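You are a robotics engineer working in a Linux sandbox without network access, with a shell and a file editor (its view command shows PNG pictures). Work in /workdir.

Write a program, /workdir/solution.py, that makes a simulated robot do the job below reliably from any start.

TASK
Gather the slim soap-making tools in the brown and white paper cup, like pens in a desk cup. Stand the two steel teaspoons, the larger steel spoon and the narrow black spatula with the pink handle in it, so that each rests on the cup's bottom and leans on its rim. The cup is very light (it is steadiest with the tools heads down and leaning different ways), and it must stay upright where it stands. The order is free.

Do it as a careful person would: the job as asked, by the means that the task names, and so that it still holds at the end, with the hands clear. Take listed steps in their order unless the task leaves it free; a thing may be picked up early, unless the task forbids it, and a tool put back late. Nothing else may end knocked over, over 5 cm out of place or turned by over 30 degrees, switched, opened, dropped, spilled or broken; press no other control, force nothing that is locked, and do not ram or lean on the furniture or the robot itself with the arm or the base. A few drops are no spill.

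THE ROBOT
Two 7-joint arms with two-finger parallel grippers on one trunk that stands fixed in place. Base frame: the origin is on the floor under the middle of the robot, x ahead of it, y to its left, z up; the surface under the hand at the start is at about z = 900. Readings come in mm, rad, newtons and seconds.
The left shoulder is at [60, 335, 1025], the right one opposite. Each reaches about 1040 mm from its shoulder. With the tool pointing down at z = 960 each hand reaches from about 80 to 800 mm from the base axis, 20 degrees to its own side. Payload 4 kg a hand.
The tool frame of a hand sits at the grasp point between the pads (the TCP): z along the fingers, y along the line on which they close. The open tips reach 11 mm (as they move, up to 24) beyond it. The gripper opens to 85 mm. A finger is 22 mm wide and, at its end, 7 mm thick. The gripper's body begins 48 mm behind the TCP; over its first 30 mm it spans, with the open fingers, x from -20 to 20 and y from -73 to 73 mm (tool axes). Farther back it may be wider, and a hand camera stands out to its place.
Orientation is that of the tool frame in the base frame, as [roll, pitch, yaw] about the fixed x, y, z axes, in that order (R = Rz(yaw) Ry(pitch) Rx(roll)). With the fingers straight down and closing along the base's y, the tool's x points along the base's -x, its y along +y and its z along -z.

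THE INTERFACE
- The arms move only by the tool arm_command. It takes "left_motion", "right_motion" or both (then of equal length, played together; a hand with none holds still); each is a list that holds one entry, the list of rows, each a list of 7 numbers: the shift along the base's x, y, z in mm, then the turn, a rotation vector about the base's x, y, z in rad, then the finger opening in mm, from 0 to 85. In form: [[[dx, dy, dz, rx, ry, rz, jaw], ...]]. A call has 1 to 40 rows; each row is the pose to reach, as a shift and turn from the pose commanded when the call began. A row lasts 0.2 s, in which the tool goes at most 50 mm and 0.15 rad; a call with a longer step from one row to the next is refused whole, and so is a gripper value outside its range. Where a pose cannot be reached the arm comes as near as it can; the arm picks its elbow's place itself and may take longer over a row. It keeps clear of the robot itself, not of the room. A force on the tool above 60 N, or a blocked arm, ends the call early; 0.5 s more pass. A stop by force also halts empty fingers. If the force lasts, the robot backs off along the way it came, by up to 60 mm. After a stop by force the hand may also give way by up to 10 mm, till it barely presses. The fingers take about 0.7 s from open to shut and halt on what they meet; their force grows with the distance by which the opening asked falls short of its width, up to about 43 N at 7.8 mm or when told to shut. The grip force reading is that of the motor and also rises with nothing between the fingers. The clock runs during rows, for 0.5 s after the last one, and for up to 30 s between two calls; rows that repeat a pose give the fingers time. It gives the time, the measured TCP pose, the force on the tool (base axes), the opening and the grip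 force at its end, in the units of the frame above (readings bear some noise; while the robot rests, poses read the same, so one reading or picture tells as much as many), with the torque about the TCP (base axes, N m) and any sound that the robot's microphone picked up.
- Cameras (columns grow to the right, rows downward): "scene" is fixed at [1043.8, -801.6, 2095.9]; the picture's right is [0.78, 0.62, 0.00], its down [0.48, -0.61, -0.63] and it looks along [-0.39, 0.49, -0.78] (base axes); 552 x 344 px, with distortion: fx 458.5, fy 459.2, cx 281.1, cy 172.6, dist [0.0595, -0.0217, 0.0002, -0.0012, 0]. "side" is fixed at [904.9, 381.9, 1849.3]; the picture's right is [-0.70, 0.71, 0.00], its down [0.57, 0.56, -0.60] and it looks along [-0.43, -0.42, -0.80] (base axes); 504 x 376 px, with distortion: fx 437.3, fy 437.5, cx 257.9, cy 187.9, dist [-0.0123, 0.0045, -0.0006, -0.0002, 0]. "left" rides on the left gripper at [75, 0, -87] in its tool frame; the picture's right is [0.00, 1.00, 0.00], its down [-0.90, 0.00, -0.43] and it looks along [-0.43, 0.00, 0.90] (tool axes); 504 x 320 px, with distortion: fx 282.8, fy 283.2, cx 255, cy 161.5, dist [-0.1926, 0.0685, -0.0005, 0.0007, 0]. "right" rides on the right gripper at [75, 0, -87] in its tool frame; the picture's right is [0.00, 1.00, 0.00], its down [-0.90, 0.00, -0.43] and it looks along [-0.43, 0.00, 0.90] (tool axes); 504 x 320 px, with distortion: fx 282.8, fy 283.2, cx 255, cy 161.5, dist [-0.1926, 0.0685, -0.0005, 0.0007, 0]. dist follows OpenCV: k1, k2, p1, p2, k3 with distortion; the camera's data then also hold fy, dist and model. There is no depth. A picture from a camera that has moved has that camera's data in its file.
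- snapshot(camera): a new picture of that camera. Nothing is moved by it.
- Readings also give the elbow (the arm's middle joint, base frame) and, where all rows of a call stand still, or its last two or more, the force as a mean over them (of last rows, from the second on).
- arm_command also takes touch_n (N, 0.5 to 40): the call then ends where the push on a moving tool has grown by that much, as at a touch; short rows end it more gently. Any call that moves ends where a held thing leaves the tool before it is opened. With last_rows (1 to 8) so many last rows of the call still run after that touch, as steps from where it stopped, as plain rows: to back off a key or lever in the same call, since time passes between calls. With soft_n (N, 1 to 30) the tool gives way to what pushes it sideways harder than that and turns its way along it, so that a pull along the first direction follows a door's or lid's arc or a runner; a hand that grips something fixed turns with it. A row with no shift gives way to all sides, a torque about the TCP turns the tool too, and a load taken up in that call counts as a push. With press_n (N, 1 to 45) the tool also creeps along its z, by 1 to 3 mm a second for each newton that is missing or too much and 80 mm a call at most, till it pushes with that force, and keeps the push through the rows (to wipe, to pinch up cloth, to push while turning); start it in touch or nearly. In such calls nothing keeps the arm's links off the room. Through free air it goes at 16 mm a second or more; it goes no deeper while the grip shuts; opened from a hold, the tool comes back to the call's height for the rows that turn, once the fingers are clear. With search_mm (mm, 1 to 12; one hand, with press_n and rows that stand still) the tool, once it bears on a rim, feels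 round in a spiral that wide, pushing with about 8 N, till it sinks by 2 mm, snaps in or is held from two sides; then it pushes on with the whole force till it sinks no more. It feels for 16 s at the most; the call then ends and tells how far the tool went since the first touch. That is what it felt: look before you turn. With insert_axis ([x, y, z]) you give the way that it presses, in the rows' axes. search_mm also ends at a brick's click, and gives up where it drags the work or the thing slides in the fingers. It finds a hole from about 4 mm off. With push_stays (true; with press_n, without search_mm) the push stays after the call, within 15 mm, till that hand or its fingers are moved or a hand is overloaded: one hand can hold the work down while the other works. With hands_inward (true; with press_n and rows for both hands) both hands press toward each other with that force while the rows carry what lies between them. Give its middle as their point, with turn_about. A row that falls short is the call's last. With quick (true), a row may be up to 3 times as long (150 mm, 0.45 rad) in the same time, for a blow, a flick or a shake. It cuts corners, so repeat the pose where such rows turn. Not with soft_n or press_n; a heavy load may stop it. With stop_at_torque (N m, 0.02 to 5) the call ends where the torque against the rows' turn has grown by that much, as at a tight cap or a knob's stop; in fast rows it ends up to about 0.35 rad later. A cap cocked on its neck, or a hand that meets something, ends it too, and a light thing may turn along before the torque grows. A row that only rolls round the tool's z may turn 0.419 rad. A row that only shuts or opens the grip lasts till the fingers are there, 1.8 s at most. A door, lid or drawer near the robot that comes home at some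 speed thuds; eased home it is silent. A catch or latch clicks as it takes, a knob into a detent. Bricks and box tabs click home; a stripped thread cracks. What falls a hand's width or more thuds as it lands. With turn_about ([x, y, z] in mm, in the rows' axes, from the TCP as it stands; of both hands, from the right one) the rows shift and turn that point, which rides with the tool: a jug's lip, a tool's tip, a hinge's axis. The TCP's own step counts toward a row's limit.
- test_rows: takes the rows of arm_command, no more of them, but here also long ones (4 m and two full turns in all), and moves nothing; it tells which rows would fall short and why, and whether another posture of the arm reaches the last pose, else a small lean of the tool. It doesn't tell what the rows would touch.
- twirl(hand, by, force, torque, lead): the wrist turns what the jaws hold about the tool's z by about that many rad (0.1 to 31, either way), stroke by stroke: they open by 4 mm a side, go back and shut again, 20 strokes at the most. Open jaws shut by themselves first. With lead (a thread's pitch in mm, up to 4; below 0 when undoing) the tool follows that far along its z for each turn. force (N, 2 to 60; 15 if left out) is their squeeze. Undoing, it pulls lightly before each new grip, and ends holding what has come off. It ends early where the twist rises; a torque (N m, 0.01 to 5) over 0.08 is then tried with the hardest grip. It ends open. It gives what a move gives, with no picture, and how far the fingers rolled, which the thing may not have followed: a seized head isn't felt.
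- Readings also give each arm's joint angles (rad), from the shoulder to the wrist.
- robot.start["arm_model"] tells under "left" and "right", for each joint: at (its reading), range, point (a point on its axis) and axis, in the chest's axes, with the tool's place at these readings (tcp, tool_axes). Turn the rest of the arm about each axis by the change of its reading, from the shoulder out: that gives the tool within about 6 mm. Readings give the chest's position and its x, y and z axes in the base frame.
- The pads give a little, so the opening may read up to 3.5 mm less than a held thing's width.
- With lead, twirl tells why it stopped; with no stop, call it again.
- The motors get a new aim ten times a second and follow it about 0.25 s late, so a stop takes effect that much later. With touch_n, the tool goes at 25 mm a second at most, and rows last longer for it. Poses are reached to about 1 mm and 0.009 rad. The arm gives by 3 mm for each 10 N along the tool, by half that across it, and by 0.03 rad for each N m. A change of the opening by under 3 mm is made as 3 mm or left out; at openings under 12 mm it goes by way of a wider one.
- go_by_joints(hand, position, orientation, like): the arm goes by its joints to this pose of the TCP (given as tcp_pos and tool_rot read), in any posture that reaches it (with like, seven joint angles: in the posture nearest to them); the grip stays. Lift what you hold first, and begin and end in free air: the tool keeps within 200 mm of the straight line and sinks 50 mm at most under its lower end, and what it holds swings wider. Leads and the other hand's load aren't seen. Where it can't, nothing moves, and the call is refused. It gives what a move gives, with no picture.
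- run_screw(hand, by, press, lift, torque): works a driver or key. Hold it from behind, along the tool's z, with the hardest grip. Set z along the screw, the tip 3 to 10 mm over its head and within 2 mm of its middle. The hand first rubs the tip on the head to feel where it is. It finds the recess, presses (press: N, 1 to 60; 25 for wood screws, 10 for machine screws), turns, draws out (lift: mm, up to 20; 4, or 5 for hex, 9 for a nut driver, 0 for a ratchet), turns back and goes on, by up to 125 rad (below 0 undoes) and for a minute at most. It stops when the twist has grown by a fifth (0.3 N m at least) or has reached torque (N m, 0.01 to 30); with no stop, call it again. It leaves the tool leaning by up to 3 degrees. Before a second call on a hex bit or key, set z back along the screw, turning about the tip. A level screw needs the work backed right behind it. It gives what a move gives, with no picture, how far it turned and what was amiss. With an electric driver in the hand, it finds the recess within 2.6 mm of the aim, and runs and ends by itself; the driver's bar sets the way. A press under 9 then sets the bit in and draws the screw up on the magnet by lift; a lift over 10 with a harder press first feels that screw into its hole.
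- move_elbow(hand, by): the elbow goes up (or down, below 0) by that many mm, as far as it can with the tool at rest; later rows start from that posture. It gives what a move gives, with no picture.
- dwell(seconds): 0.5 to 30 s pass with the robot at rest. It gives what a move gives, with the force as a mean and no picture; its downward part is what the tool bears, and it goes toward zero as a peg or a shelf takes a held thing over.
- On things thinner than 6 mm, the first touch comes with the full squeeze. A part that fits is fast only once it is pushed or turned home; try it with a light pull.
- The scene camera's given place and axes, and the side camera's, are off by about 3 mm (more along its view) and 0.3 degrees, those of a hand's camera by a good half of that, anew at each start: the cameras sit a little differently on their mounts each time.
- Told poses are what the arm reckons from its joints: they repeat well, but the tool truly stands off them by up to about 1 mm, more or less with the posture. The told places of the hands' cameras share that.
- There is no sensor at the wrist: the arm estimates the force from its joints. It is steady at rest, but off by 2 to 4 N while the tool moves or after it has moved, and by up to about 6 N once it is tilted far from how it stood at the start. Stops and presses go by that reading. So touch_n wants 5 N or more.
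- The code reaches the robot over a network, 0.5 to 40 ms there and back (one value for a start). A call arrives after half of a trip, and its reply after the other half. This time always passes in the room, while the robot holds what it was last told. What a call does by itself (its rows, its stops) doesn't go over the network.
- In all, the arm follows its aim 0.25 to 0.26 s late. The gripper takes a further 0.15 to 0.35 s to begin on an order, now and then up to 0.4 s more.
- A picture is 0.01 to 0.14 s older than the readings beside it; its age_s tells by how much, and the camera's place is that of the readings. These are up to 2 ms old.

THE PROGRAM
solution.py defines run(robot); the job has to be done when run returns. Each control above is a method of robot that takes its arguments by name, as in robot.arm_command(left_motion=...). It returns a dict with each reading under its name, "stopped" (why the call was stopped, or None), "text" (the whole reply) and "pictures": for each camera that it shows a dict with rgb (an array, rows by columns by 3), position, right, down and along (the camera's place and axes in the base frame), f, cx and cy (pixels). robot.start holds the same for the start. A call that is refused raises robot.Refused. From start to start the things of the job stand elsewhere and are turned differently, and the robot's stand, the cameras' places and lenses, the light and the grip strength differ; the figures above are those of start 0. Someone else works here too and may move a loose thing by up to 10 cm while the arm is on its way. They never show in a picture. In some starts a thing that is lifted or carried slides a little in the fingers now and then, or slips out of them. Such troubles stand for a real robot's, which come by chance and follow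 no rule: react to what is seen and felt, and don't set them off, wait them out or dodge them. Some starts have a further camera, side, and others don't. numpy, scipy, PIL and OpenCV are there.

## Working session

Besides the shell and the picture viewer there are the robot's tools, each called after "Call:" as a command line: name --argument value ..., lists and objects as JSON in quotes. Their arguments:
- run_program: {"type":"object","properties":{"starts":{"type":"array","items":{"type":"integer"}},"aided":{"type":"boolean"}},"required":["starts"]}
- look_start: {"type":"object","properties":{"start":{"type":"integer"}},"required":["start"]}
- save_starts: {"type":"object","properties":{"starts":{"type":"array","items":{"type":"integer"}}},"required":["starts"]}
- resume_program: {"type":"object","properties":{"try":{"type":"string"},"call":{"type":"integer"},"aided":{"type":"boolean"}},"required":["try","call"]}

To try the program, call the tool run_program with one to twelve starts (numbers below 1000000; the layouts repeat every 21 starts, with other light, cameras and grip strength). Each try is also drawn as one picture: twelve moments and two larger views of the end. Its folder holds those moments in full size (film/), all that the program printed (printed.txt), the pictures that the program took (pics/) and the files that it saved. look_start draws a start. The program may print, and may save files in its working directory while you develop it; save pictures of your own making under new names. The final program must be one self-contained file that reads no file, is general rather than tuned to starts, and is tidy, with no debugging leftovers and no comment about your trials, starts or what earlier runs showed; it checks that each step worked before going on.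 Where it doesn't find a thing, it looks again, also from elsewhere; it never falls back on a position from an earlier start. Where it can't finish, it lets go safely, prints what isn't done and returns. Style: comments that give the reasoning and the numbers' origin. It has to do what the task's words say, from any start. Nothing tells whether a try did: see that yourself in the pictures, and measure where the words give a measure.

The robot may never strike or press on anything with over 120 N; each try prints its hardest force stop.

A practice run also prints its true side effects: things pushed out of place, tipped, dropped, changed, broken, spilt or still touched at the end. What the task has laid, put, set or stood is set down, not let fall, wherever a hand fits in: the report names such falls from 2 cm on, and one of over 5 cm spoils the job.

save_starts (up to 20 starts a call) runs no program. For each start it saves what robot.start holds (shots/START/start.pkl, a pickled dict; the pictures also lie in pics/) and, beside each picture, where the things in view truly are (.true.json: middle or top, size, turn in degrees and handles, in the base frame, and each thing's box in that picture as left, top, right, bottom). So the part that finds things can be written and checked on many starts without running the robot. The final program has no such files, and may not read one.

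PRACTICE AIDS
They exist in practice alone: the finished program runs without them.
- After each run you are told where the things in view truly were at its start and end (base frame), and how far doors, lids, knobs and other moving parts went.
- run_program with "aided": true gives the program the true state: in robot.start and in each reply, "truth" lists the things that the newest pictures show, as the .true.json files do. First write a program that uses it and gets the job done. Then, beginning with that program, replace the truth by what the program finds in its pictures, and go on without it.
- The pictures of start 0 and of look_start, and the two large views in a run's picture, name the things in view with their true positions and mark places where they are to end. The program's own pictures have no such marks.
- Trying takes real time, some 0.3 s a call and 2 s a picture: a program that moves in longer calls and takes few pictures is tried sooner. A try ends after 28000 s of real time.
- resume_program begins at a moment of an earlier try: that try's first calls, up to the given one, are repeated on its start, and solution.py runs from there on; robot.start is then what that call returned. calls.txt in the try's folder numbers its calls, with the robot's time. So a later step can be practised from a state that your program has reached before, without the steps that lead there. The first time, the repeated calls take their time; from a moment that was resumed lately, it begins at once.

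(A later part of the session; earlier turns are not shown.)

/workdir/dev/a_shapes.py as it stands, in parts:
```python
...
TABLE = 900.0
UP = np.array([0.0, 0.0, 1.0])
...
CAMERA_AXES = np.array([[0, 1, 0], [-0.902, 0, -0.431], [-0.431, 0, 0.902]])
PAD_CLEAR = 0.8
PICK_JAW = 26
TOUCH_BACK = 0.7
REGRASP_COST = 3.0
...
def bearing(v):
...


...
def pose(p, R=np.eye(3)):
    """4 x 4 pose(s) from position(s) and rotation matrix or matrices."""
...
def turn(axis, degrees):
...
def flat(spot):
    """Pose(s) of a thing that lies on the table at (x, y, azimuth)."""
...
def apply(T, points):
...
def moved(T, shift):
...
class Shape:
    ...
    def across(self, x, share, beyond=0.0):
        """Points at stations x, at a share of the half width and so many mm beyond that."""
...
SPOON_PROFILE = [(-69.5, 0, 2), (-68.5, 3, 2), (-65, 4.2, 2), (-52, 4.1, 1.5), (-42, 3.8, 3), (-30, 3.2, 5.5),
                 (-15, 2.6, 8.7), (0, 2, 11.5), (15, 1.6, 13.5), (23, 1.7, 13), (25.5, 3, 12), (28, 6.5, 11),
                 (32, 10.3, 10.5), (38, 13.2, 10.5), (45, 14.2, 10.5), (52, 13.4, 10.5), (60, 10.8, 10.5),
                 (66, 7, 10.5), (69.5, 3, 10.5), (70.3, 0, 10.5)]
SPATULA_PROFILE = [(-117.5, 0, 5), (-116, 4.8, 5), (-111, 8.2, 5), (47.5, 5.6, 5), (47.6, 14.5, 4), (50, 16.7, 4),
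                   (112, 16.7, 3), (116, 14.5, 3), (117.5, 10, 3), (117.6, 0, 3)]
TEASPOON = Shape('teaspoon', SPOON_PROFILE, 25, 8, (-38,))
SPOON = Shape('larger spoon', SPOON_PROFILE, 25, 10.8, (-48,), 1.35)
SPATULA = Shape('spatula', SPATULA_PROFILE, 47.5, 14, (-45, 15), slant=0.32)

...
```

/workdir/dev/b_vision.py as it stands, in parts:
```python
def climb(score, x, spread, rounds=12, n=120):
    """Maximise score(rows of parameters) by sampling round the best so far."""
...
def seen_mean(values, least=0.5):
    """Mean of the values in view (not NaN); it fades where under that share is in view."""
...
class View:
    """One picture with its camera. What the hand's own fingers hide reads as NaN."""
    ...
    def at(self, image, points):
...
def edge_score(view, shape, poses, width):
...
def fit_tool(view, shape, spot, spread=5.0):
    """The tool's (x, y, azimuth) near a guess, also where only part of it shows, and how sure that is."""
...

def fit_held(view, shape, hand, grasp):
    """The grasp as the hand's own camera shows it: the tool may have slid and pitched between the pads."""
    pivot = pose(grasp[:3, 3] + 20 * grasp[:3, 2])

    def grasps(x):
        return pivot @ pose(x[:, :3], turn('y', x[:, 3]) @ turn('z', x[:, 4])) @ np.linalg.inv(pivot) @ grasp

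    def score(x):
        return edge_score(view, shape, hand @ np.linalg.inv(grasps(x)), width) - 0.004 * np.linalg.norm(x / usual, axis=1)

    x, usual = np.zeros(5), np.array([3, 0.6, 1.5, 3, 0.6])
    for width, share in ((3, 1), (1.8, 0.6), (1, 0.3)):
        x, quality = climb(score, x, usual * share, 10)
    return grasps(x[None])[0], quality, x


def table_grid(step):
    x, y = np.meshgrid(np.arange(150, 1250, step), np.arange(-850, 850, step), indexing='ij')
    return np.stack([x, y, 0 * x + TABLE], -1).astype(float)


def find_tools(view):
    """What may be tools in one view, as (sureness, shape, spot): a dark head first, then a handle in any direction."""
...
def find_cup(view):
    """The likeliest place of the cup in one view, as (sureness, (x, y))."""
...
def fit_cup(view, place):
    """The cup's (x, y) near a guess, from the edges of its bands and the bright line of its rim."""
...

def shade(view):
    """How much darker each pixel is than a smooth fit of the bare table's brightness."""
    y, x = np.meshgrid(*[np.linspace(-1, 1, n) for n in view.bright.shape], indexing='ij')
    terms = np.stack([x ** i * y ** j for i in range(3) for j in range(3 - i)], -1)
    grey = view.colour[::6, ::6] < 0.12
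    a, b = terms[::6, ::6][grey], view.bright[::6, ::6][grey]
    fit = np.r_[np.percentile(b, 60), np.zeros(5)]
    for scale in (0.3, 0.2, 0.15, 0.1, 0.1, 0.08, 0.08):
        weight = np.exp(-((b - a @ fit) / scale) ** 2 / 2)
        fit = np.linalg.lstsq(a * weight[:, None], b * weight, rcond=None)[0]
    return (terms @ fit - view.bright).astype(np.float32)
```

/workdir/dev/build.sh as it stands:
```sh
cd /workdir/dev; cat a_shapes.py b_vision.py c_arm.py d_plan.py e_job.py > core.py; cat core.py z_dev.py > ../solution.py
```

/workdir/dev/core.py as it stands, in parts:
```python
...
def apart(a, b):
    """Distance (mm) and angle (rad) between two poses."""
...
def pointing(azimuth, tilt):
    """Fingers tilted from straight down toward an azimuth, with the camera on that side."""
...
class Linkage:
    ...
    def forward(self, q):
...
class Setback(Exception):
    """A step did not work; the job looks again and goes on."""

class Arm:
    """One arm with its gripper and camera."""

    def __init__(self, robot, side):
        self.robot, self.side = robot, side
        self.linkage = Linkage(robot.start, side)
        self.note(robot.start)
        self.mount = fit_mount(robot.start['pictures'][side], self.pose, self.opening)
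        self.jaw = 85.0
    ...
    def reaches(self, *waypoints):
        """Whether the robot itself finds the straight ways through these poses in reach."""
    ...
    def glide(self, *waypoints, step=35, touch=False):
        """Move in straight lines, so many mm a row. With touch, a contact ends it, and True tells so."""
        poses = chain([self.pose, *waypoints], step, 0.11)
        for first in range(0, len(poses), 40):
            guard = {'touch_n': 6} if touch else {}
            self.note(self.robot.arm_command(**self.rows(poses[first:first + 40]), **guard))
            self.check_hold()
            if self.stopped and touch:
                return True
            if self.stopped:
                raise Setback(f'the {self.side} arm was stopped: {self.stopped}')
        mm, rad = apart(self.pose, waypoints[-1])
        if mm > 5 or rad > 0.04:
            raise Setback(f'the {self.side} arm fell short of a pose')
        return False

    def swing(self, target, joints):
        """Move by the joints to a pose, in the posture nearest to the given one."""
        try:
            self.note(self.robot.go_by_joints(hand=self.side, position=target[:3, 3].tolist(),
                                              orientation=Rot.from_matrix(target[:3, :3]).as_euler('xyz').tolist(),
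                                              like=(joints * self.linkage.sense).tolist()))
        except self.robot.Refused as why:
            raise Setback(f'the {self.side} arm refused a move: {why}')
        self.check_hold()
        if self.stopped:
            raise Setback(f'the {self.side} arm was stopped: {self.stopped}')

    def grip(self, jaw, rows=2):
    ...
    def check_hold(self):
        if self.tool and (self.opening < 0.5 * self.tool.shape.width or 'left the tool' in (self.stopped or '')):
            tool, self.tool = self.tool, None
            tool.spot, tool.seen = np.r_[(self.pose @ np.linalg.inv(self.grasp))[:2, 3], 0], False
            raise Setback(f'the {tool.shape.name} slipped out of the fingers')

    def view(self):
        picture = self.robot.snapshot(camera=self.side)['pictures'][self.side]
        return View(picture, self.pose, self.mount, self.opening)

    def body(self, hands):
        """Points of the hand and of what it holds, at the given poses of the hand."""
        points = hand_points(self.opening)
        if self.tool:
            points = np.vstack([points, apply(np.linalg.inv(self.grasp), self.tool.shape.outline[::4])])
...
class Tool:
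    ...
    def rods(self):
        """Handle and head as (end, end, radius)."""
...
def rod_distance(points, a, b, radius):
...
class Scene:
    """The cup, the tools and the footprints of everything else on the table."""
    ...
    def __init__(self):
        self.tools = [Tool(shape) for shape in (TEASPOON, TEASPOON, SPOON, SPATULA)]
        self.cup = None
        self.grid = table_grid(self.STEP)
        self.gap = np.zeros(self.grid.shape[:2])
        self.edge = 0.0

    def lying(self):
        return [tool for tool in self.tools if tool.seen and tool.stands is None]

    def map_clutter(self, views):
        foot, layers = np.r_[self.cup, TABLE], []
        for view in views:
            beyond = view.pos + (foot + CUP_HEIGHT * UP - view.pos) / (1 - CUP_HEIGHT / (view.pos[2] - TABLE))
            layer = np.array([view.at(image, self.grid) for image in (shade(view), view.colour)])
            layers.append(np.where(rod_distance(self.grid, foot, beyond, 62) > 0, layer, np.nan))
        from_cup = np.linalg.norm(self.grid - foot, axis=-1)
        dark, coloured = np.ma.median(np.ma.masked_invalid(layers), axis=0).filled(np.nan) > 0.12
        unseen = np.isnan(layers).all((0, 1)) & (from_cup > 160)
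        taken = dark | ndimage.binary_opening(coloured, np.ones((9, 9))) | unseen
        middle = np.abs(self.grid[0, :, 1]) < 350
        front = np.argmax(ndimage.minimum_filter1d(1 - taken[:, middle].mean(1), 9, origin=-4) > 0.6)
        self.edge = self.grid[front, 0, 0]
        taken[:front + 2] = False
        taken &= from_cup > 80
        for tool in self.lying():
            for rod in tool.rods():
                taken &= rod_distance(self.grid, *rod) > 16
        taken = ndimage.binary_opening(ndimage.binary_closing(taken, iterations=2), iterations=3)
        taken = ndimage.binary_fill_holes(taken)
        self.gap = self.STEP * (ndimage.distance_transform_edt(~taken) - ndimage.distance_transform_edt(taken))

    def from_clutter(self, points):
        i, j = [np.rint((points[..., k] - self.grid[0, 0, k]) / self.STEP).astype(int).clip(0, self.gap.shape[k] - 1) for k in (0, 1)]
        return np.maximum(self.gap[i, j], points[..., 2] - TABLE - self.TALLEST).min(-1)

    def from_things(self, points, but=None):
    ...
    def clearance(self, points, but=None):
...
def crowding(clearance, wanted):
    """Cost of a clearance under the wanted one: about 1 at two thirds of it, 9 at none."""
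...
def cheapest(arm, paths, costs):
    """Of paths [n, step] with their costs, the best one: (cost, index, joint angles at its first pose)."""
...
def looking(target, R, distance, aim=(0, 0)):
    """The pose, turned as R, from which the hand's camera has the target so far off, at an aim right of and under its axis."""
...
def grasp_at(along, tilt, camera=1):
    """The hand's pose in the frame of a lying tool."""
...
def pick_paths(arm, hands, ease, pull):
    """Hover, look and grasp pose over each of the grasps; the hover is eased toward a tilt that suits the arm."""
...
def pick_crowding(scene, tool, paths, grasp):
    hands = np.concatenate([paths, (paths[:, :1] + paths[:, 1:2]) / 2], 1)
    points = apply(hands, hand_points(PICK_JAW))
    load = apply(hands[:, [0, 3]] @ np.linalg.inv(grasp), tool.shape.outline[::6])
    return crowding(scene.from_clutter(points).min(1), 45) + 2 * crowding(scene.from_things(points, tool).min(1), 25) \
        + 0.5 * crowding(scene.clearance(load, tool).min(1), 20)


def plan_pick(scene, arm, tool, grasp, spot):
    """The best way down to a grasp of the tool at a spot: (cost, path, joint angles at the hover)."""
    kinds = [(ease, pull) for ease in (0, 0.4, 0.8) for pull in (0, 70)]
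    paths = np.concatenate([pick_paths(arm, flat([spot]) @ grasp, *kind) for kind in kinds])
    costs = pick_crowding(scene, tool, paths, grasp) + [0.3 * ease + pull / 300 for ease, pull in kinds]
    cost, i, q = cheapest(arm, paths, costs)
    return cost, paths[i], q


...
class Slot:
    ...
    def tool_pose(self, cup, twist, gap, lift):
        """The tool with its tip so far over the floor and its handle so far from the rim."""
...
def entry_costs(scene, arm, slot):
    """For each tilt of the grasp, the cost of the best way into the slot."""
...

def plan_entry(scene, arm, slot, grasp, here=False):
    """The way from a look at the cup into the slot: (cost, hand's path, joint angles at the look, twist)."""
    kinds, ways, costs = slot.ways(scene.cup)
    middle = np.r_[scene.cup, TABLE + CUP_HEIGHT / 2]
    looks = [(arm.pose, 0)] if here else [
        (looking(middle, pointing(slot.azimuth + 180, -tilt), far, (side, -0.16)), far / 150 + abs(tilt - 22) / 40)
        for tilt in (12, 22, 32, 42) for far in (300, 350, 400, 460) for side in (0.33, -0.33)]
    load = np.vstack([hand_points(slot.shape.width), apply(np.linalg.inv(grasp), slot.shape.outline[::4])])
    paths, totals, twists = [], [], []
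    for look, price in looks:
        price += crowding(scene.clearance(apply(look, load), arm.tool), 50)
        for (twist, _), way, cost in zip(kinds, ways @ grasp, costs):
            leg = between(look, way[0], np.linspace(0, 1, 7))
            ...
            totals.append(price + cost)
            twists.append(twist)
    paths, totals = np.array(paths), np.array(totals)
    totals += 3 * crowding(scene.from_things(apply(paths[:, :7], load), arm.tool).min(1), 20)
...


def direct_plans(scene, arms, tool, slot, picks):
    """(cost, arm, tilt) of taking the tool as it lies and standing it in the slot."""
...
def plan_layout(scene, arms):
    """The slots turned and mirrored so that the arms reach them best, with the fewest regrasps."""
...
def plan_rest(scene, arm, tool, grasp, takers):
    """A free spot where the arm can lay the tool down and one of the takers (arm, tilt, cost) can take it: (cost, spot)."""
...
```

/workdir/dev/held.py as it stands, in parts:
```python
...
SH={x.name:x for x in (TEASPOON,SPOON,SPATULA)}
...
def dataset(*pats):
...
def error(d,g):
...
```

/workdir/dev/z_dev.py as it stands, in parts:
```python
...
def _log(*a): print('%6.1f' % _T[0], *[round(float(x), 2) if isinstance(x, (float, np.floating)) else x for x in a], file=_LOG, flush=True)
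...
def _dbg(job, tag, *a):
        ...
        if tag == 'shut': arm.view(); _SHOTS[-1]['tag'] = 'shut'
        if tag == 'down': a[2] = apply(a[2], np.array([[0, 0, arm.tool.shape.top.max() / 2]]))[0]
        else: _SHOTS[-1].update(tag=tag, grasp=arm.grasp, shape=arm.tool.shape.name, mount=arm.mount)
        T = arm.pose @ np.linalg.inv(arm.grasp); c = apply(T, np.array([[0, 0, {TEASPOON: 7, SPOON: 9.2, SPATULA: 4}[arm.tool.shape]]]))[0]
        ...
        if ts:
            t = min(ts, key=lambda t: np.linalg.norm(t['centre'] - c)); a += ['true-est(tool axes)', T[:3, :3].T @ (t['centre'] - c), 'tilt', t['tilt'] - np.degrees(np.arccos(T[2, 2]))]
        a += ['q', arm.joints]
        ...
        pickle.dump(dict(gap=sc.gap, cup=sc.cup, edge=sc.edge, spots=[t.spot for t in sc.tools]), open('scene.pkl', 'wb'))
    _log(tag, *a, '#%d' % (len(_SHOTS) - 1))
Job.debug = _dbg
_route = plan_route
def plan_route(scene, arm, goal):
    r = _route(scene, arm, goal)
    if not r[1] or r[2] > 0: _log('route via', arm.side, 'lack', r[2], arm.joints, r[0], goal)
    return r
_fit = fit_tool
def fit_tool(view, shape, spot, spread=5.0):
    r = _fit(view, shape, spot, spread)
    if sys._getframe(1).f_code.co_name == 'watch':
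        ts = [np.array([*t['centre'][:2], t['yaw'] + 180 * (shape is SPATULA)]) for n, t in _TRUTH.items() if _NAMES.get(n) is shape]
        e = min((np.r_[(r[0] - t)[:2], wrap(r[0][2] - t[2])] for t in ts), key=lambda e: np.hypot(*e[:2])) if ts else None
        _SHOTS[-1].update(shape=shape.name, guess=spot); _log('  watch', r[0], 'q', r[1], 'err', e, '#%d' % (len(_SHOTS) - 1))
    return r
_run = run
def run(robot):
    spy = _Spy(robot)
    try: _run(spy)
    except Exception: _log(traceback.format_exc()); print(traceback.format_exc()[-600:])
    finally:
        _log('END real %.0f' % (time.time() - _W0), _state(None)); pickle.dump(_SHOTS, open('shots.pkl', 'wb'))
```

View /workdir/dev/m.png

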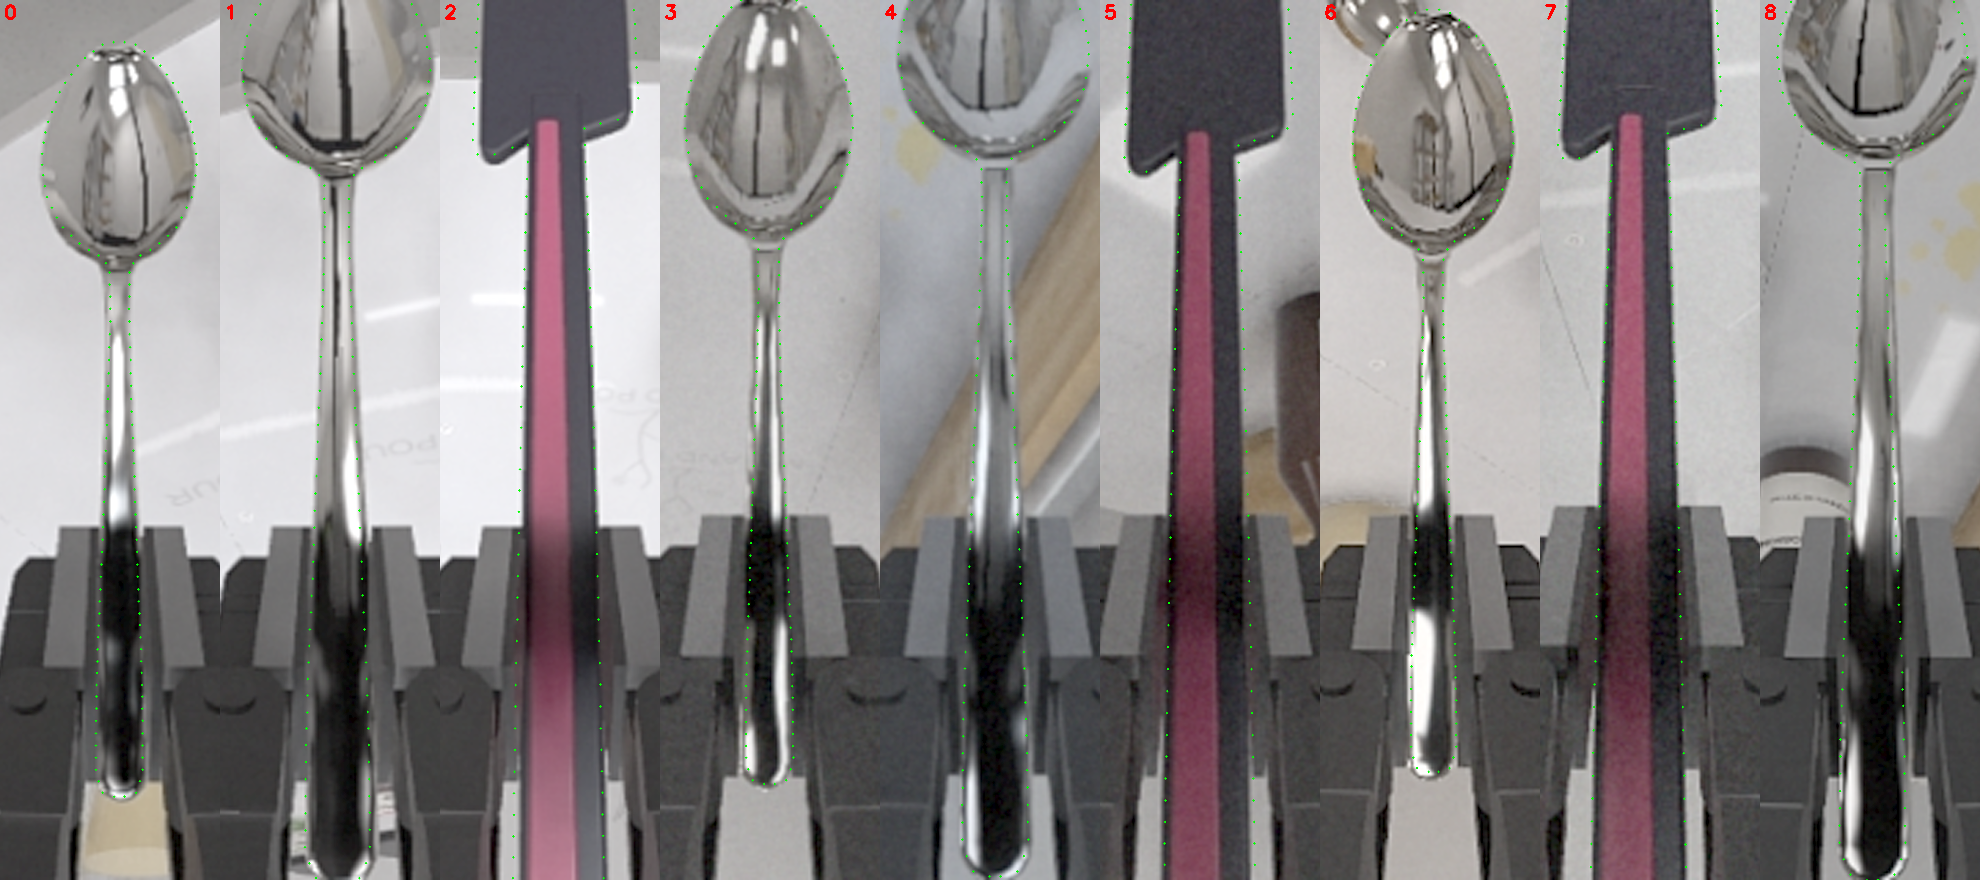

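```bash
cd /workdir/dev; python - <<'E'
s=open('a_shapes.py').read()
s=s.replace("""(47.5, 5.6, 5), (47.6, 14.5, 4), (50, 16.7, 4),
                   (112, 16.7, 3), (116, 14.5, 3)""","""(47.5, 5.5, 5), (47.6, 13.7, 4), (50, 15.7, 4),
                   (80, 15.7, 4), (112, 16.2, 3), (116, 14, 3)""")
s=s.replace("(32, 10.3, 10.5), (38, 13.2, 10.5), (45, 14.2, 10.5), (52, 13.4, 10.5), (60, 10.8, 10.5),","(32, 10.7, 10.5), (38, 13.45, 10.5), (45, 14.4, 10.5), (52, 13.6, 10.5), (60, 11, 10.5),")
s=s.replace("(15, 1.6, 13.5), (23, 1.7, 13), (25.5, 3, 12), (28, 6.5, 11)","(15, 1.9, 13.5), (23, 2.1, 13), (25.5, 3.2, 12), (28, 6.8, 11)")
open('a_shapes.py','w').write(s)
E
sh build.sh; cat > t19.py <<'E'
from held import *
D=[d for d in dataset('013*') if d['tag']!='shut']; print(len(D))
for d in D: d['u']=View(d['v'].lens); d['u'].pos=d['v'].pos
def fit(d,v,sc,prior):
    g=d['g'];shape=d['shape']; corner=apply(g,np.array([[-11,0,24.]]))[0]; pivot=pose(corner*[1,0,0]+3*UP)
    def grasps(x): return pivot@pose(np.c_[x[:,:2],0*x[:,0]],turn('y',x[:,2])@turn('z',x[:,3]))@np.linalg.inv(pivot)@g
    usual=np.array([3,.6,3,.6]); x=np.zeros(4)
    for w,sh in ((3,1.3),(1.8,.6),(1,.3)):
        x,q=climb(lambda x:sc(d[v],shape,d['hand']@np.linalg.inv(grasps(x)),w)-prior*np.linalg.norm(x/usual,axis=1),x,usual*sh,10)
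    return grasps(x[None])[0]
for v,pr in (('v',.003),('u',.003),('u',.01),('u',0)):
  print(v,pr)
  for shape in SH.values():
    E=[error(d,fit(d,v,edge_score,pr)) for d in D if d['shape'] is shape]
    print('  ',shape.name,len(E),np.mean(E,0),np.std(E,0),np.abs(E).max(0))
E
python t19.py
```

```text
28
v 0.003
   teaspoon 14 [-0.56 -0.01  0.22 -1.12] [0.72 0.56 0.57 0.67] [1.61 0.93 1.11 2.9 ]
   larger spoon 6 [ 0.29 -0.56 -0.43  0.92] [2.83 0.35 2.76 2.99] [6.44 1.13 6.52 7.48]
   spatula 8 [-0.21  0.29 -1.05  1.78] [0.42 0.34 1.23 0.79] [0.85 0.85 2.59 2.57]
u 0.003
   teaspoon 14 [-0.52  0.02  0.21 -1.1 ] [0.7  0.55 0.6  0.71] [1.56 1.03 1.17 2.83]
   larger spoon 6 [ 0.7  -0.42 -0.91  1.46] [2.88 0.28 2.98 3.18] [6.05 0.85 6.22 7.22]
   spatula 8 [-0.83  0.22 -0.53  1.19] [0.74 0.31 1.09 0.74] [1.57 0.7  2.87 2.44]
u 0.01
   teaspoon 14 [-0.5  -0.08  0.2  -1.08] [0.69 0.41 0.61 0.7 ] [1.57 0.95 1.17 2.75]
   larger spoon 6 [-0.74 -0.37  0.63 -0.19] [0.65 0.27 0.36 0.49] [1.4  0.73 1.03 0.78]
   spatula 8 [-1.43  0.2   0.    0.53] [0.43 0.33 0.91 1.02] [1.83 0.7  1.12 2.33]
u 0
   teaspoon 14 [-0.55  0.03  0.23 -1.13] [0.72 0.61 0.6  0.79] [1.58 1.07 1.16 3.25]
   larger spoon 6 [ 0.69 -0.43 -0.9   1.44] [2.94 0.28 3.03 3.24] [6.18 0.86 6.33 7.31]
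   spatula 8 [-0.55  0.22 -0.75  1.45] [0.84 0.3  1.34 0.9 ] [1.54 0.7  2.9  2.87]
```

```bash
cd /workdir/dev; python - <<'E'
s=open('a_shapes.py').read()
s=s.replace("10.5), (38,","11), (38,").replace("13.45, 10.5)","13.45, 11)").replace("14.4, 10.5)","14.4, 11)").replace("13.6, 10.5)","13.6, 11)").replace("(60, 11, 10.5)","(60, 11, 11)")
s=s.replace("25, 8, (-38,))","25, 8, (-38, -10))").replace("10.8, (-48,), 1.35)","10.8, (-46, -10), 1.35)").replace("14, (-45, 15), slant","14, (-45, 15, -30), slant")
s=s.replace("PAD_CLEAR = 0.8","PAD_CLEAR = 0.5")
open('a_shapes.py','w').write(s)

s=open('b_vision.py').read()
i=s.index('def fit_held');j=s.index('def table_grid')
s=s[:i]+'''def fit_held(view, shape, hand, grasp):
    """The grasp as the hand's own camera shows it: the tool may have slid along the pads and pitched about them."""
    pivot = pose([apply(grasp, np.array([[-11, 0, 24]]))[0, 0], 0, 3])

    def grasps(x):
        return pivot @ pose(x[:, :3] * [1, 1, 0], turn('y', x[:, 2]) @ turn('z', x[:, 3])) @ np.linalg.inv(pivot) @ grasp

    def score(x):
        return edge_score(view, shape, hand @ np.linalg.inv(grasps(x)), width) - 0.01 * np.linalg.norm(x / usual, axis=1)

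    x, usual = np.zeros(4), np.array([3, 0.6, 3, 0.6])
    for width, share in ((3, 1.3), (1.8, 0.6), (1, 0.3)):
        x, _ = climb(score, x, usual * share, 10)
    return grasps(x[None])[0]


'''+s[j:]
open('b_vision.py','w').write(s)

s=open('c_arm.py').read()
s=s.replace('''class Arm:''','''class Slip(Setback):
    """The held tool has left the fingers."""


class Arm:''')
s=s.replace('''        mm, rad = apart(self.pose, waypoints[-1])
        if mm > 5 or rad > 0.04:
            raise Setback(f'the {self.side} arm fell short of a pose')
        return False
''','''        mm, rad = apart(self.pose, waypoints[-1])
        short = mm > 5 or rad > 0.04
        if short and not touch:
            raise Setback(f'the {self.side} arm fell short of a pose')
        return short
''')
s=s.replace('''        except self.robot.Refused as why:
            raise Setback(f'the {self.side} arm refused a move: {why}')
''','''        except self.robot.Refused:
            return self.glide(*self.linkage.forward(np.linspace(self.joints, joints, 10)[1:-1]), target)
''')
s=s.replace("self.opening < 0.5 * self.tool.shape.width","self.opening < 0.4 * self.tool.shape.width")
s=s.replace("raise Setback(f'the {tool.shape.name} slipped","raise Slip(f'the {tool.shape.name} slipped")
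s=s.replace('''    def view(self):
        picture = self.robot.snapshot(camera=self.side)['pictures'][self.side]
        return View(picture, self.pose, self.mount, self.opening)
''','''    def view(self):
        picture = self.robot.snapshot(camera=self.side)['pictures'][self.side]
        return View(picture, self.pose, self.mount, self.opening)

    def refit(self, view):
        """Update the grasp from a view, with the fingers unmasked: a spoon's end shows between them."""
        self.grasp = fit_held(View(view.lens, self.pose, self.mount), self.tool.shape, self.pose, self.grasp)
''')
open('c_arm.py','w').write(s)

s=open('d_plan.py').read()
s=s.replace('''        self.edge = 0.0

''','''        self.edge = 0.0
        self.doubt = 0.0
        self.dice = np.random.default_rng(0)

    def whim(self, *shape):
        """Random costs that grow with each setback, so that a plan that failed is not simply made again."""
        return self.doubt * self.dice.random(shape)

''')
s=s.replace('''    def from_clutter(self, points):
        i, j = [np.rint((points[..., k] - self.grid[0, 0, k]) / self.STEP).astype(int).clip(0, self.gap.shape[k] - 1) for k in (0, 1)]
        return np.maximum(self.gap[i, j], points[..., 2] - TABLE - self.TALLEST).min(-1)
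''','''    def gap_under(self, points):
        cells = np.rint((points - self.grid[0, 0]) / self.STEP).astype(int)
        return self.gap[cells[..., 0].clip(0, self.gap.shape[0] - 1), cells[..., 1].clip(0, self.gap.shape[1] - 1)]

    def from_clutter(self, points):
        return np.maximum(self.gap_under(points), points[..., 2] - TABLE - self.TALLEST).min(-1)

    def fall_risk(self, hands, grasp):
        """For a tool that would slip here: 0 over bare table, 1 over the table's edge, other things or the cup."""
        middle = (hands @ np.linalg.inv(grasp))[..., :3, 3]
        room = [middle[..., 0] - self.edge, self.gap_under(middle) + 40, np.linalg.norm(middle[..., :2] - self.cup, axis=-1)]
        return (1 - np.min(room, 0) / 100).clip(0, 2)
''')
s=s.replace('''        + 0.5 * crowding(scene.clearance(load, tool).min(1), 20)''','''        + 0.5 * crowding(scene.clearance(load, tool).min(1), 20) + scene.fall_risk(paths[:, 0], grasp)''')
s=s.replace("for ease, pull in kinds]\n    cost, i, q","for ease, pull in kinds] + scene.whim(len(kinds))\n    cost, i, q")
s=s.replace("price += crowding(scene.clearance(apply(look, load), arm.tool), 50)","price += crowding(scene.clearance(apply(look, load), arm.tool), 50) + 2 * scene.fall_risk(look, grasp)")
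s=s.replace("paths, totals = np.array(paths), np.array(totals)","paths, totals = np.array(paths), totals + scene.whim(len(totals))")
i=s.index('def plan_route')
s=s[:i]+'''def plan_route(scene, arm, goal):
    """A clear way by the joints to a goal posture: (mm of clearance that it lacks, postures from here to there)."""
    def judge(q):
        hands = arm.linkage.forward(q)
        points = arm.body(hands)
        room = np.minimum(scene.clearance(points, arm.tool), points[..., 2].min(-1) - TABLE - 20)
        risk = scene.fall_risk(hands, arm.grasp) if arm.tool else 0 * room
        return hands[..., :3, 3], room.min(-1), risk.max(-1)

    start, shares = arm.joints, np.linspace(0, 1, 12)[:, None]
    _, end_room, end_risk = judge(np.array([start, goal]))
    middle, options = (start + goal) / 2, []
    for spread, n in ((0, 1), (0.15, 40), (0.35, 80), (0.6, 80)):
        vias = (middle + spread * scene.dice.normal(size=(n, 7))).clip(arm.linkage.low + 0.1, arm.linkage.high - 0.1)[:, None]
        places, room, risk = judge(np.concatenate([start + shares * (vias - start), vias + shares * (goal - vias)], 1))
        lack = (min(40, end_room - 3) - room).clip(0) + 50 * (places[..., 0].min(1) < 200)
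        fault = lack + 10 * (risk - end_risk - 0.15).clip(0)
        cost = fault + np.linalg.norm(np.diff(places, axis=1), axis=-1).sum(1) / 500 + np.abs(vias[:, 0] - middle).sum(1) / 3
        i = cost.argmin()
        options.append((cost[i], lack[i], [start, vias[i, 0], goal] if spread else [start, goal]))
        if fault[i] == 0:
            break
    return min(options, key=lambda option: option[0])[1:]
'''
open('d_plan.py','w').write(s)
E
cat > e_job.py <<'E'


class Job:
    def __init__(self, robot):
        self.robot = robot
        self.scene = Scene()
        self.arms = [Arm(robot, side) for side in ('left', 'right')]
        self.parked = set()

    # Getting about

    def travel(self, arm, target, joints):
        """Take the arm through free air to a pose and posture, with the other arm out of the way."""
        for other in self.arms:
            if other is not arm:
                self.park(other)
        self.parked.discard(arm)
        self.route(arm, target, joints)

    def route(self, arm, target, joints):
        lack, postures = plan_route(self.scene, arm, joints)
        if lack > 10 and arm.reaches(moved(arm.pose, 100 * UP)):
            arm.glide(moved(arm.pose, 100 * UP))
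            lack, postures = plan_route(self.scene, arm, joints)
        self.debug('route', arm.side, lack, postures) if lack else None
        legs = [q for a, b in zip(postures, postures[1:]) for q in np.linspace(a, b, int(np.abs(b - a).max() / 1.8) + 2)[1:]]
        for q in legs[:-1]:
            arm.swing(arm.linkage.forward(q), q)
        arm.swing(target, joints)

    def park(self, arm):
        if arm not in self.parked:
            side = np.sign(arm.linkage.shoulder[1])
            homes = pose([370, 470 * side, 1200], pointing(np.arange(0, 360, 30.0), 0))
            q, strain = arm.linkage.postures(homes)
            i, k = np.unravel_index((strain + 0.3 * np.abs(q - arm.joints).sum(-1)).argmin(), strain.shape)
            self.route(arm, homes[i], q[i, k])
            self.parked.add(arm)

    # Looking

    def look_down(self, place, height):
        """A view of a place on the table, as nearly from above as an arm gets there; none where it doesn't."""
        arm = self.arms[0 if place[1] > 0 else 1]
        target = np.r_[place[:2], TABLE]
        azimuth = bearing(target - arm.linkage.shoulder)
        tilts = np.arange(25, 70, 10)
        poses = np.array([looking(target, pointing(azimuth, tilt), height, (0, -0.1)) for tilt in tilts])
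        tight = crowding(self.scene.clearance(arm.body(poses)), 40)
        cost, i, q = cheapest(arm, poses[:, None], np.where(tight < 3, tight + tilts / 30, np.inf))
        if not np.isfinite(cost):
            return []
        try:
            self.travel(arm, poses[i], q)
        except Setback as why:
            print(why)
        if arm.jaw < 85:
            arm.grip(85)
        return [arm.view()]

    def fixed_views(self):
        return [View(self.robot.snapshot(camera=name)['pictures'][name])
                for name in self.robot.start['pictures'] if name not in ('left', 'right')]

    def spot_tools(self, views, least):
        """Give the tools that are missing the surest finds in these views that no other tool accounts for."""
        scene = self.scene
        for sureness, shape, spot in sorted((find for view in views for find in find_tools(view)), key=lambda find: -find[0]):
            axis = apply(flat(spot), shape.across(np.linspace(shape.end, shape.tip, 12), 0))
            taken = [np.min([rod_distance(axis, *rod) for rod in tool.rods()], 0) < 10 for tool in scene.lying()]
            reach = min(np.linalg.norm(spot[:2] - arm.linkage.shoulder[:2]) for arm in self.arms)
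            missing = [tool for tool in scene.tools if tool.shape is shape and not tool.seen and tool.stands is None]
            free = scene.edge == 0 or (scene.gap_under(axis) > 0).mean() > 0.6
            if missing and sureness > least and reach < 1000 and free and all(t.mean() < 0.3 for t in taken):
                missing[0].spot, missing[0].seen = spot, True
                self.debug('found', shape.name, sureness, spot)

    def survey(self):
        """Look the table over from above, for the cup, the tools and all that stands about."""
        scene, views = self.scene, []
        for shift, height, least in ((0, 430, 1.25), (60, 360, 1.15)):
            for side in (1, -1):
                for x, y in ((450, 400), (650, 420), (850, 400), (860, 130), (650, 120), (450, 130)):
                    views += self.look_down(np.array([x + shift, (y - shift) * side]), height)
            self.park(self.arms[1])
            fixed = self.fixed_views()
            sureness, place = max((find_cup(view) for view in views + fixed), key=lambda find: find[0])
            scene.cup = place if sureness > 0.4 else None
            self.spot_tools(views, least)
            if scene.cup is not None and len(scene.lying()) == 4:
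                break
        if scene.cup is None:
            raise Setback('the cup is not to be seen')
        scene.map_clutter(views + fixed)

    def search(self, tool):
        """Look for a tool that is not where it was, first round that place, then all over the table."""
        last = np.array([550, 0]) if tool.spot is None else tool.spot[:2]
        for shift, height, least in ((0, 400, 1.25), (70, 340, 1.05)):
            places = [np.array([x + shift, y + shift]) for x in (430, 630, 830) for y in (400, 130, -130, -400, -600)]
            for place in [last.clip([420, -600], [900, 550])] + sorted(places, key=lambda place: np.linalg.norm(place - last)):
                self.spot_tools(self.look_down(place, height), least)
                if tool.seen:
                    return

    def watch(self, arm, tool):
        """Update the tool's spot from close by, once two pictures in a row show it at rest."""
        before = None
        for _ in range(25):
            view = arm.view()
            spot, quality = fit_tool(view, tool.shape, tool.spot)
            if quality < 0.46:
                tool.seen = False
                raise Setback(f'the {tool.shape.name} is no longer where it was')
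            tool.spot = spot
            points = apply(flat([spot]), tool.shape.outline * [1, 0.6, 1])
            if before and np.nanmean(np.abs(view.at(view.bright, points) - before.at(before.bright, points))) < 0.08:
                return
            before = view
            arm.grip(arm.jaw, 1)

    def see_cup(self, view):
        """Update the cup's place from a view of its side; only an upright cup fits."""
        place, sureness = fit_cup(view, self.scene.cup)
        if sureness < 0.5:
            place, sureness = fit_cup(view, find_cup(view)[1])
        self.debug('cup', place, sureness)
        if sureness < 0.5:
            sureness, place = max((find_cup(view) for view in self.fixed_views()), key=lambda find: find[0])
            if sureness > 0.4:
                self.scene.move_cup(place)
            raise Setback('the cup does not show where it stood')
        self.scene.move_cup(place)

    def cup_has_moved(self):
        """With the tool over it, the hand's camera misses the cup; the fixed ones place it to about 10 mm."""
        finds = [find_cup(view) for view in self.fixed_views()]
        self.debug('fixed', [(s, p - self.scene.cup) for s, p in finds])
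        places = [place for sureness, place in finds if sureness > 0.5]
        if places and all(np.linalg.norm(place - self.scene.cup) > 25 for place in places):
            self.scene.move_cup(places[0])
            return True
        return False

    # Handling

    def pick(self, arm, tool, grasp):
        """Take the tool off the table and lift it."""
        name = tool.shape.name
        _, path, q = plan_pick(self.scene, arm, tool, grasp, tool.spot)
        self.travel(arm, path[0], q)
        arm.jaw = PICK_JAW
        if not arm.reaches(path[1], moved(path[2], -3 * UP)):
            raise Setback(f'the {name} is out of reach that way')
        arm.glide(path[1])
        for _ in range(4):
            self.watch(arm, tool)
            hand = flat(tool.spot) @ grasp
            mm, rad = apart(hand, path[2])
            if mm > 25 or rad > 0.25:
                raise Setback(f'the {name} has moved')
            arm.glide(moved(hand, 20 * UP), moved(hand, 6 * UP), step=10)
            self.watch(arm, tool)
            mm, rad = apart(hand, flat(tool.spot) @ grasp)
            if mm < 5.5 and rad < 0.07:
                break
            arm.glide(moved(hand, 45 * UP))
        else:
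            raise Setback(f'the {name} does not keep still')
        hand = flat(tool.spot) @ grasp
        touched = arm.glide(moved(hand, 2 * UP), moved(hand, -7 * UP), step=1.2, touch=True)
        contact = arm.pose[2, 3] - hand[2, 3]
        self.debug('touch', contact, touched)
        if not touched or contact > 2.5:
            raise Setback('the fingers did not come down on the table')
        hand = moved(hand, (contact + TOUCH_BACK) * UP)
        arm.glide(hand)
        arm.grip(0)
        if not 0.55 < arm.opening / tool.shape.width < 1.25:
            self.debug('missed', arm.opening)
            raise Setback(f'the fingers did not close on the handle of the {name}')
        pitch = Rot.from_matrix(hand[:3, :3].T @ arm.pose[:3, :3]).as_rotvec(degrees=True)[1]
        arm.tool, arm.grasp, tool.seen = tool, grasp @ pose(24 * UP, turn('y', np.array(pitch))) @ pose(-24 * UP), False
        self.debug('shut', arm)
        arm.glide(moved(hand, 45 * UP), path[0], step=25)

    def lay(self, arm, spot):
        """Lay the held tool on the table at a spot, and rise."""
        tool = arm.tool
        _, path, q = plan_pick(self.scene, arm, tool, arm.grasp, spot)
        self.travel(arm, path[0], q)
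        arm.glide(path[1], moved(path[2], 20 * UP), step=25)
        if not arm.glide(moved(path[2], 6 * UP), step=4, touch=True):
            arm.glide(moved(path[2], -3 * UP), step=1.2, touch=True)
        arm.tool, tool.spot, tool.seen = None, spot, True
        arm.grip(PICK_JAW)
        arm.glide(path[1], path[0], step=25)

    def any_picks(self, tool):
        """(cost, arm, grasp) of all ways to take the tool just to move it, the best first."""
        options = []
        for arm in self.arms:
            for rank, along in enumerate(tool.shape.holds[1:]):
                for tilt, camera in [(tilt, way) for way in (1, -1) for tilt in way * np.array([-12, 1, 15, 30, 42, 54])]:
                    grasp = grasp_at(along - 5 * np.sign(tilt), tilt, camera)
                    cost = plan_pick(self.scene, arm, tool, grasp, tool.spot)[0]
                    options.append((cost + abs(tilt) / 80 + 0.2 * (camera < 0) + 0.4 * rank, arm, grasp))
        return sorted(options, key=lambda option: option[0])

    def regrasp(self, tool, slot):
        """Move a tool that cannot be taken as the slot needs it to where it can."""
        scene, takers, options = self.scene, [], []
        for arm in self.arms:
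            tilt, cost = min(entry_costs(scene, arm, slot).items(), key=lambda item: item[1])
            if np.isfinite(cost):
                takers.append((arm, tilt, cost))
        for cost, arm, grasp in self.any_picks(tool)[:4]:
            rest, spot = plan_rest(scene, arm, tool, grasp, takers)
            options.append((cost + rest, arm, grasp, spot))
        cost, arm, grasp, spot = min(options, key=lambda option: option[0])
        self.debug('regrasp', cost, arm.side, np.degrees(np.arcsin(grasp[0, 2])), grasp[0, 3], spot)
        if not np.isfinite(cost):
            raise Setback(f'no arm reaches the {tool.shape.name}')
        self.pick(arm, tool, grasp)
        self.lay(arm, spot)

    def lower(self, arm, path):
        """From over the rim, lower the tool to the cup's floor. Where it doesn't get there, rise again and tell so."""
        try:
            if not arm.glide(path[1], path[2], moved(path[3], 10 * UP), step=5, touch=True):
                arm.glide(path[3], step=2, touch=True)
        except Slip as why:
            print(why)
            return True
        short = arm.pose[2, 3] - path[3][2, 3]
        self.debug('down', short, arm, path[3] @ np.linalg.inv(arm.grasp))
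        if short > 8:
            arm.glide(*path[2 if short < 45 else 1:0:-1], step=15)
        return short <= 8

    def stand(self, arm, slot):
        """Carry the held tool to the cup and stand it in its slot."""
        scene, tool = self.scene, arm.tool
        for _ in range(3):
            cost, path, q, twist = plan_entry(scene, arm, slot)
            self.debug('entry', cost, q, twist, path[0][:3, 3])
            if not np.isfinite(cost):
                raise Setback('the cup is out of reach')
            self.travel(arm, path[0], q)
            before = arm.view()
            self.debug('pre', arm)
            arm.refit(before)
            self.debug('held', arm)
            self.see_cup(before)
            cost, path, q, twist = plan_entry(scene, arm, slot, here=True)
            if np.isfinite(cost) and arm.reaches(*path[1:], moved(path[3], -80 * path[3][:3, 2])):
                arm.glide(path[1], step=25)
                if not self.cup_has_moved():
                    ways = path[1:] @ np.linalg.inv(arm.grasp)
                    view = arm.view()
                    self.debug('pre', arm)
                    arm.refit(view)
                    self.debug('over', arm)
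                    path[1:] = ways @ arm.grasp
                    if self.lower(arm, path):
                        break
                arm.glide(path[0], step=25)
            self.debug('again')
            scene.doubt += 0.5
        else:
            raise Setback(f'the {tool.shape.name} does not go into the cup')
        arm.tool, tool.stands = None, slot.tool_pose(scene.cup, twist, 0, 0)
        arm.grip(tool.shape.width + 7, 3)
        back = -arm.pose[:3, 2]
        arm.glide(moved(arm.pose, 35 * back), step=8)
        arm.glide(moved(arm.pose, 45 * back), path[0], step=25)
        after = arm.view()
        self.see_cup(after)
        change = new_handle(before, after, scene.cup, tool)
        self.debug('after', change)
        if change < 0.08:
            stands, tool.stands, tool.spot = tool.stands, None, np.r_[scene.cup, 0]
            self.search(tool)
            if tool.seen:
                raise Setback(f'the {tool.shape.name} lies beside the cup')
            tool.stands = stands

    def advance(self, slot, afresh):
        """One step toward having a tool in the slot. Afresh, the tool is moved to a roomier spot first."""
        scene = self.scene
        tools = [tool for tool in scene.lying() if tool.shape is slot.shape]
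        picks = lambda tool, arm, tilt: plan_pick(scene, arm, tool, grasp_at(tool.shape.holds[0], tilt), tool.spot)[0]
        cost, arm, tilt, tool = min(((*plan, tool) for tool in tools for plan in direct_plans(scene, self.arms, tool, slot, picks)),
                                    key=lambda plan: plan[0])
        easiest = min(min(entry_costs(scene, other, slot).values()) for other in self.arms)
        if not np.isfinite(easiest):
            raise Setback('the cup is out of reach')
        other, loose = min(((tool, self.any_picks(tool)[0][0]) for tool in tools), key=lambda pair: pair[1])
        self.debug('fill', slot.shape.name, cost, arm.side, tilt, 'else', easiest, loose)
        if afresh or cost >= easiest + loose + REGRASP_COST:
            self.regrasp(other, slot)
        else:
            self.pick(arm, tool, grasp_at(tool.shape.holds[0], tilt))
            self.stand(arm, slot)

    def recover(self):
        """After a setback: what is held is laid down, and hands that are low let go and rise."""
        for arm in self.arms:
            if arm.tool:
                cost, spot = plan_rest(self.scene, arm, arm.tool, arm.grasp, [])
                if not np.isfinite(cost):
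                    raise Setback(f'there is no room to lay the {arm.tool.shape.name} down')
                self.lay(arm, spot)
            elif arm.pose[2, 3] < TABLE + 160:
                if arm.jaw < PICK_JAW:
                    arm.grip(PICK_JAW)
                arm.glide(moved(arm.pose, 40 * UP))
                rises = np.concatenate([pick_paths(arm, moved(arm.pose, -60 * UP)[None], ease, pull)[:, 0]
                                        for ease in (0, 0.4, 0.8) for pull in (0, 70)])
                for rise in rises[np.argsort(crowding(self.scene.clearance(arm.body(rises)), 40), kind='stable')]:
                    if arm.reaches(rise):
                        arm.glide(rise)
                        break

    def fill(self, slot):
        """Go on until a tool stands in the slot, or can't be found, or keeps failing."""
        scene, failures = self.scene, 0
        tools = [tool for tool in scene.tools if tool.shape is slot.shape and tool.stands is None]
        scene.doubt = 0.0
        for _ in range(25):
            try:
                self.recover()
                if not any(tool.seen for tool in tools):
                    self.search(tools[0])
                if not any(tool.seen for tool in tools):
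                    return
                self.advance(slot, failures > 0 and failures % 3 == 0)
                failures += failures % 3 == 0 and failures > 0
            except Slip as why:
                print(why)
                self.debug('setback', why)
            except (Setback, self.robot.Refused) as why:
                print(why)
                self.debug('setback', why)
                failures += 1
                scene.doubt += 0.3
            if failures > 9 or any(tool.stands is not None for tool in tools):
                return

    def work(self):
        self.survey()
        self.debug('survey')
        slots = plan_layout(self.scene, self.arms)
        self.debug('layout', [(s.azimuth, s.lean) for s in slots])
        for slot in slots:
            self.fill(slot)

    def finish(self):
        """Hands empty and clear, and word of what is not done."""
        for _ in range(3):
            try:
                self.recover()
                for arm in self.arms:
                    self.park(arm)
                break
            except (Setback, self.robot.Refused) as why:
                print(why)
                self.scene.doubt += 1
        if max(find_cup(view)[0] for view in self.fixed_views()) < 0.4:
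            print('Not done: the cup is not seen standing upright.')
        for tool in self.scene.tools:
            if tool.stands is None:
                print(f'Not done: a {tool.shape.name} does not stand in the cup.')

    def debug(self, *a):
        pass


def run(robot):
    job = Job(robot)
    try:
        job.work()
    except (Setback, robot.Refused) as why:
        print(why)
    job.finish()
E
python - <<'E'
s=open('d_plan.py').read()
s=s.replace("def plan_entry(scene, arm, slot, grasp, here=False):","def plan_entry(scene, arm, slot, here=False):")
s=s.replace("    kinds, ways, costs = slot.ways(scene.cup)\n    middle","    kinds, ways, costs = slot.ways(scene.cup)\n    grasp = arm.grasp\n    middle")
s=s.replace('''    def map_clutter''','''    def move_cup(self, place):
        for tool in self.tools:
            if tool.stands is not None:
                tool.stands = moved(tool.stands, np.r_[place - self.cup, 0])
        self.cup = place

    def map_clutter''')
open('d_plan.py','w').write(s)
s=open('b_vision.py').read()
s=s.replace('''def shade(view):''','''def new_handle(before, after, cup, tool):
    """How much two like views differ where the tool's handle should now lean on the rim, give or take 40 degrees."""
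    shape, axis = tool.shape, np.r_[cup, 0]
    handle = apply(tool.stands, shape.across(np.linspace(shape.tip - 135, shape.tip - 100, 10), 0))
    points = apply(pose(axis, turn('z', np.arange(-40, 41, 2.0))), handle - axis)
    return float(seen_mean(np.abs(after.at(after.bright, points) - before.at(before.bright, points)).clip(0, 0.3)).max())


def shade(view):''')
open('b_vision.py','w').write(s)
s=open('z_dev.py').read()
i=s.index('_route = plan_route');j=s.index('_fit = fit_tool')
s=s[:i]+s[j:]
s=s.replace("if tag == 'down': a[2] = apply(a[2], np.array([[0, 0, arm.tool.shape.top.max() / 2]]))[0]\n        else: _SHOTS[-1].update(tag=tag,","if tag == 'down': a.pop(1)\n        elif tag in ('held', 'over'): _SHOTS[-1]['tag'] = tag\n        else: _SHOTS[-1].update(tag=tag,")
s=s.replace("'tilt', t['tilt'] - np.degrees(np.arccos(T[2, 2]))]","'tilt', t['tilt'] - np.degrees(np.arccos(T[2, 2])), 'T', t['tilt']]")
s=s.replace("    _log(tag, *a,","    if tag == 'fixed': a = [x for s, p in a[0] for x in (s, p)]\n    _log(tag, *a,")
open('z_dev.py','w').write(s)
E
sh build.sh; python -c "exec(open('/workdir/dev/core.py').read())"
cat > lg.py <<'E'
import sys,re,glob,numpy as np
for pat in sys.argv[1:]:
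  for r in sorted(glob.glob('/workdir/runs/'+pat)):
    L=open(r+'/log.txt').read().replace('\n           ',' @ ').split('\n'); o=[]; cur=''
    num=lambda s:[float(x) for x in re.findall(r'-?\d+\.?\d*',s)]
    def E(l):
        m=re.search(r'axes\) \[(.*?)\] tilt (\S+)',l)
        return '?' if not m else '%+.0f,%+.0f,%+.0f/%+.0f'%(*num(m[1]),float(m[2]))
    pre=0
    for l in L:
        w=l.split()
        if len(w)<2: continue
        k=w[1]
        if k=='fill': o.append(cur); cur=f" {w[0]} "+' '.join(w[2:w.index('else')]); pre=0
        elif k=='regrasp': cur+=' REGRASP '+' '.join(w[2:5])
        elif k=='shut': cur+=f" shut {w[w.index('open')+1]} {E(l)}"
        elif k=='pre' and not pre: cur+=' pre '+E(l); pre=1
        elif k in('held','over'): cur+=f' {k} '+E(l)
        elif k=='down': cur+=f" down {w[2]} {E(l)}"
        elif k=='after': m=re.search(r'cup \[(.*?)\] tilt (\d+)',l); cur+=f" new {w[2]} cup {num(m[1]) if m else ''} feet {re.findall(r'foot(-?\d+)',l)}".replace("'",'').replace('.0','')
        elif k=='cup' and 'err' in l:
            e=num(l.split('err')[1].split('#')[0])
            if np.hypot(*e)>2.5: cur+=f' CUPERR {e}'
        elif k=='watch':
            m=re.search(r'q (\S+) err \[(.*?)\]',l)
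            if m and (float(m[1])<.5 or np.hypot(*num(m[2])[:2])>3.5): cur+=f' W({m[1]},{num(m[2])},{w[-1]})'
        elif k in('touch','pre','entry','layout','fixed','cup','found') or 'force on the tool changed' in l or 'left the tool' in l: pass
        elif k=='survey': cur+=' survey '+w[0]
        else: cur+=' ['+' '.join(w[1:])[:230 if k=='END' else 110].replace('setback ','')+']'
    print('==',r.split('/')[-1]); print('\n'.join(x[:420] for x in o+[cur] if x))
E
```

```text
(no output)
```

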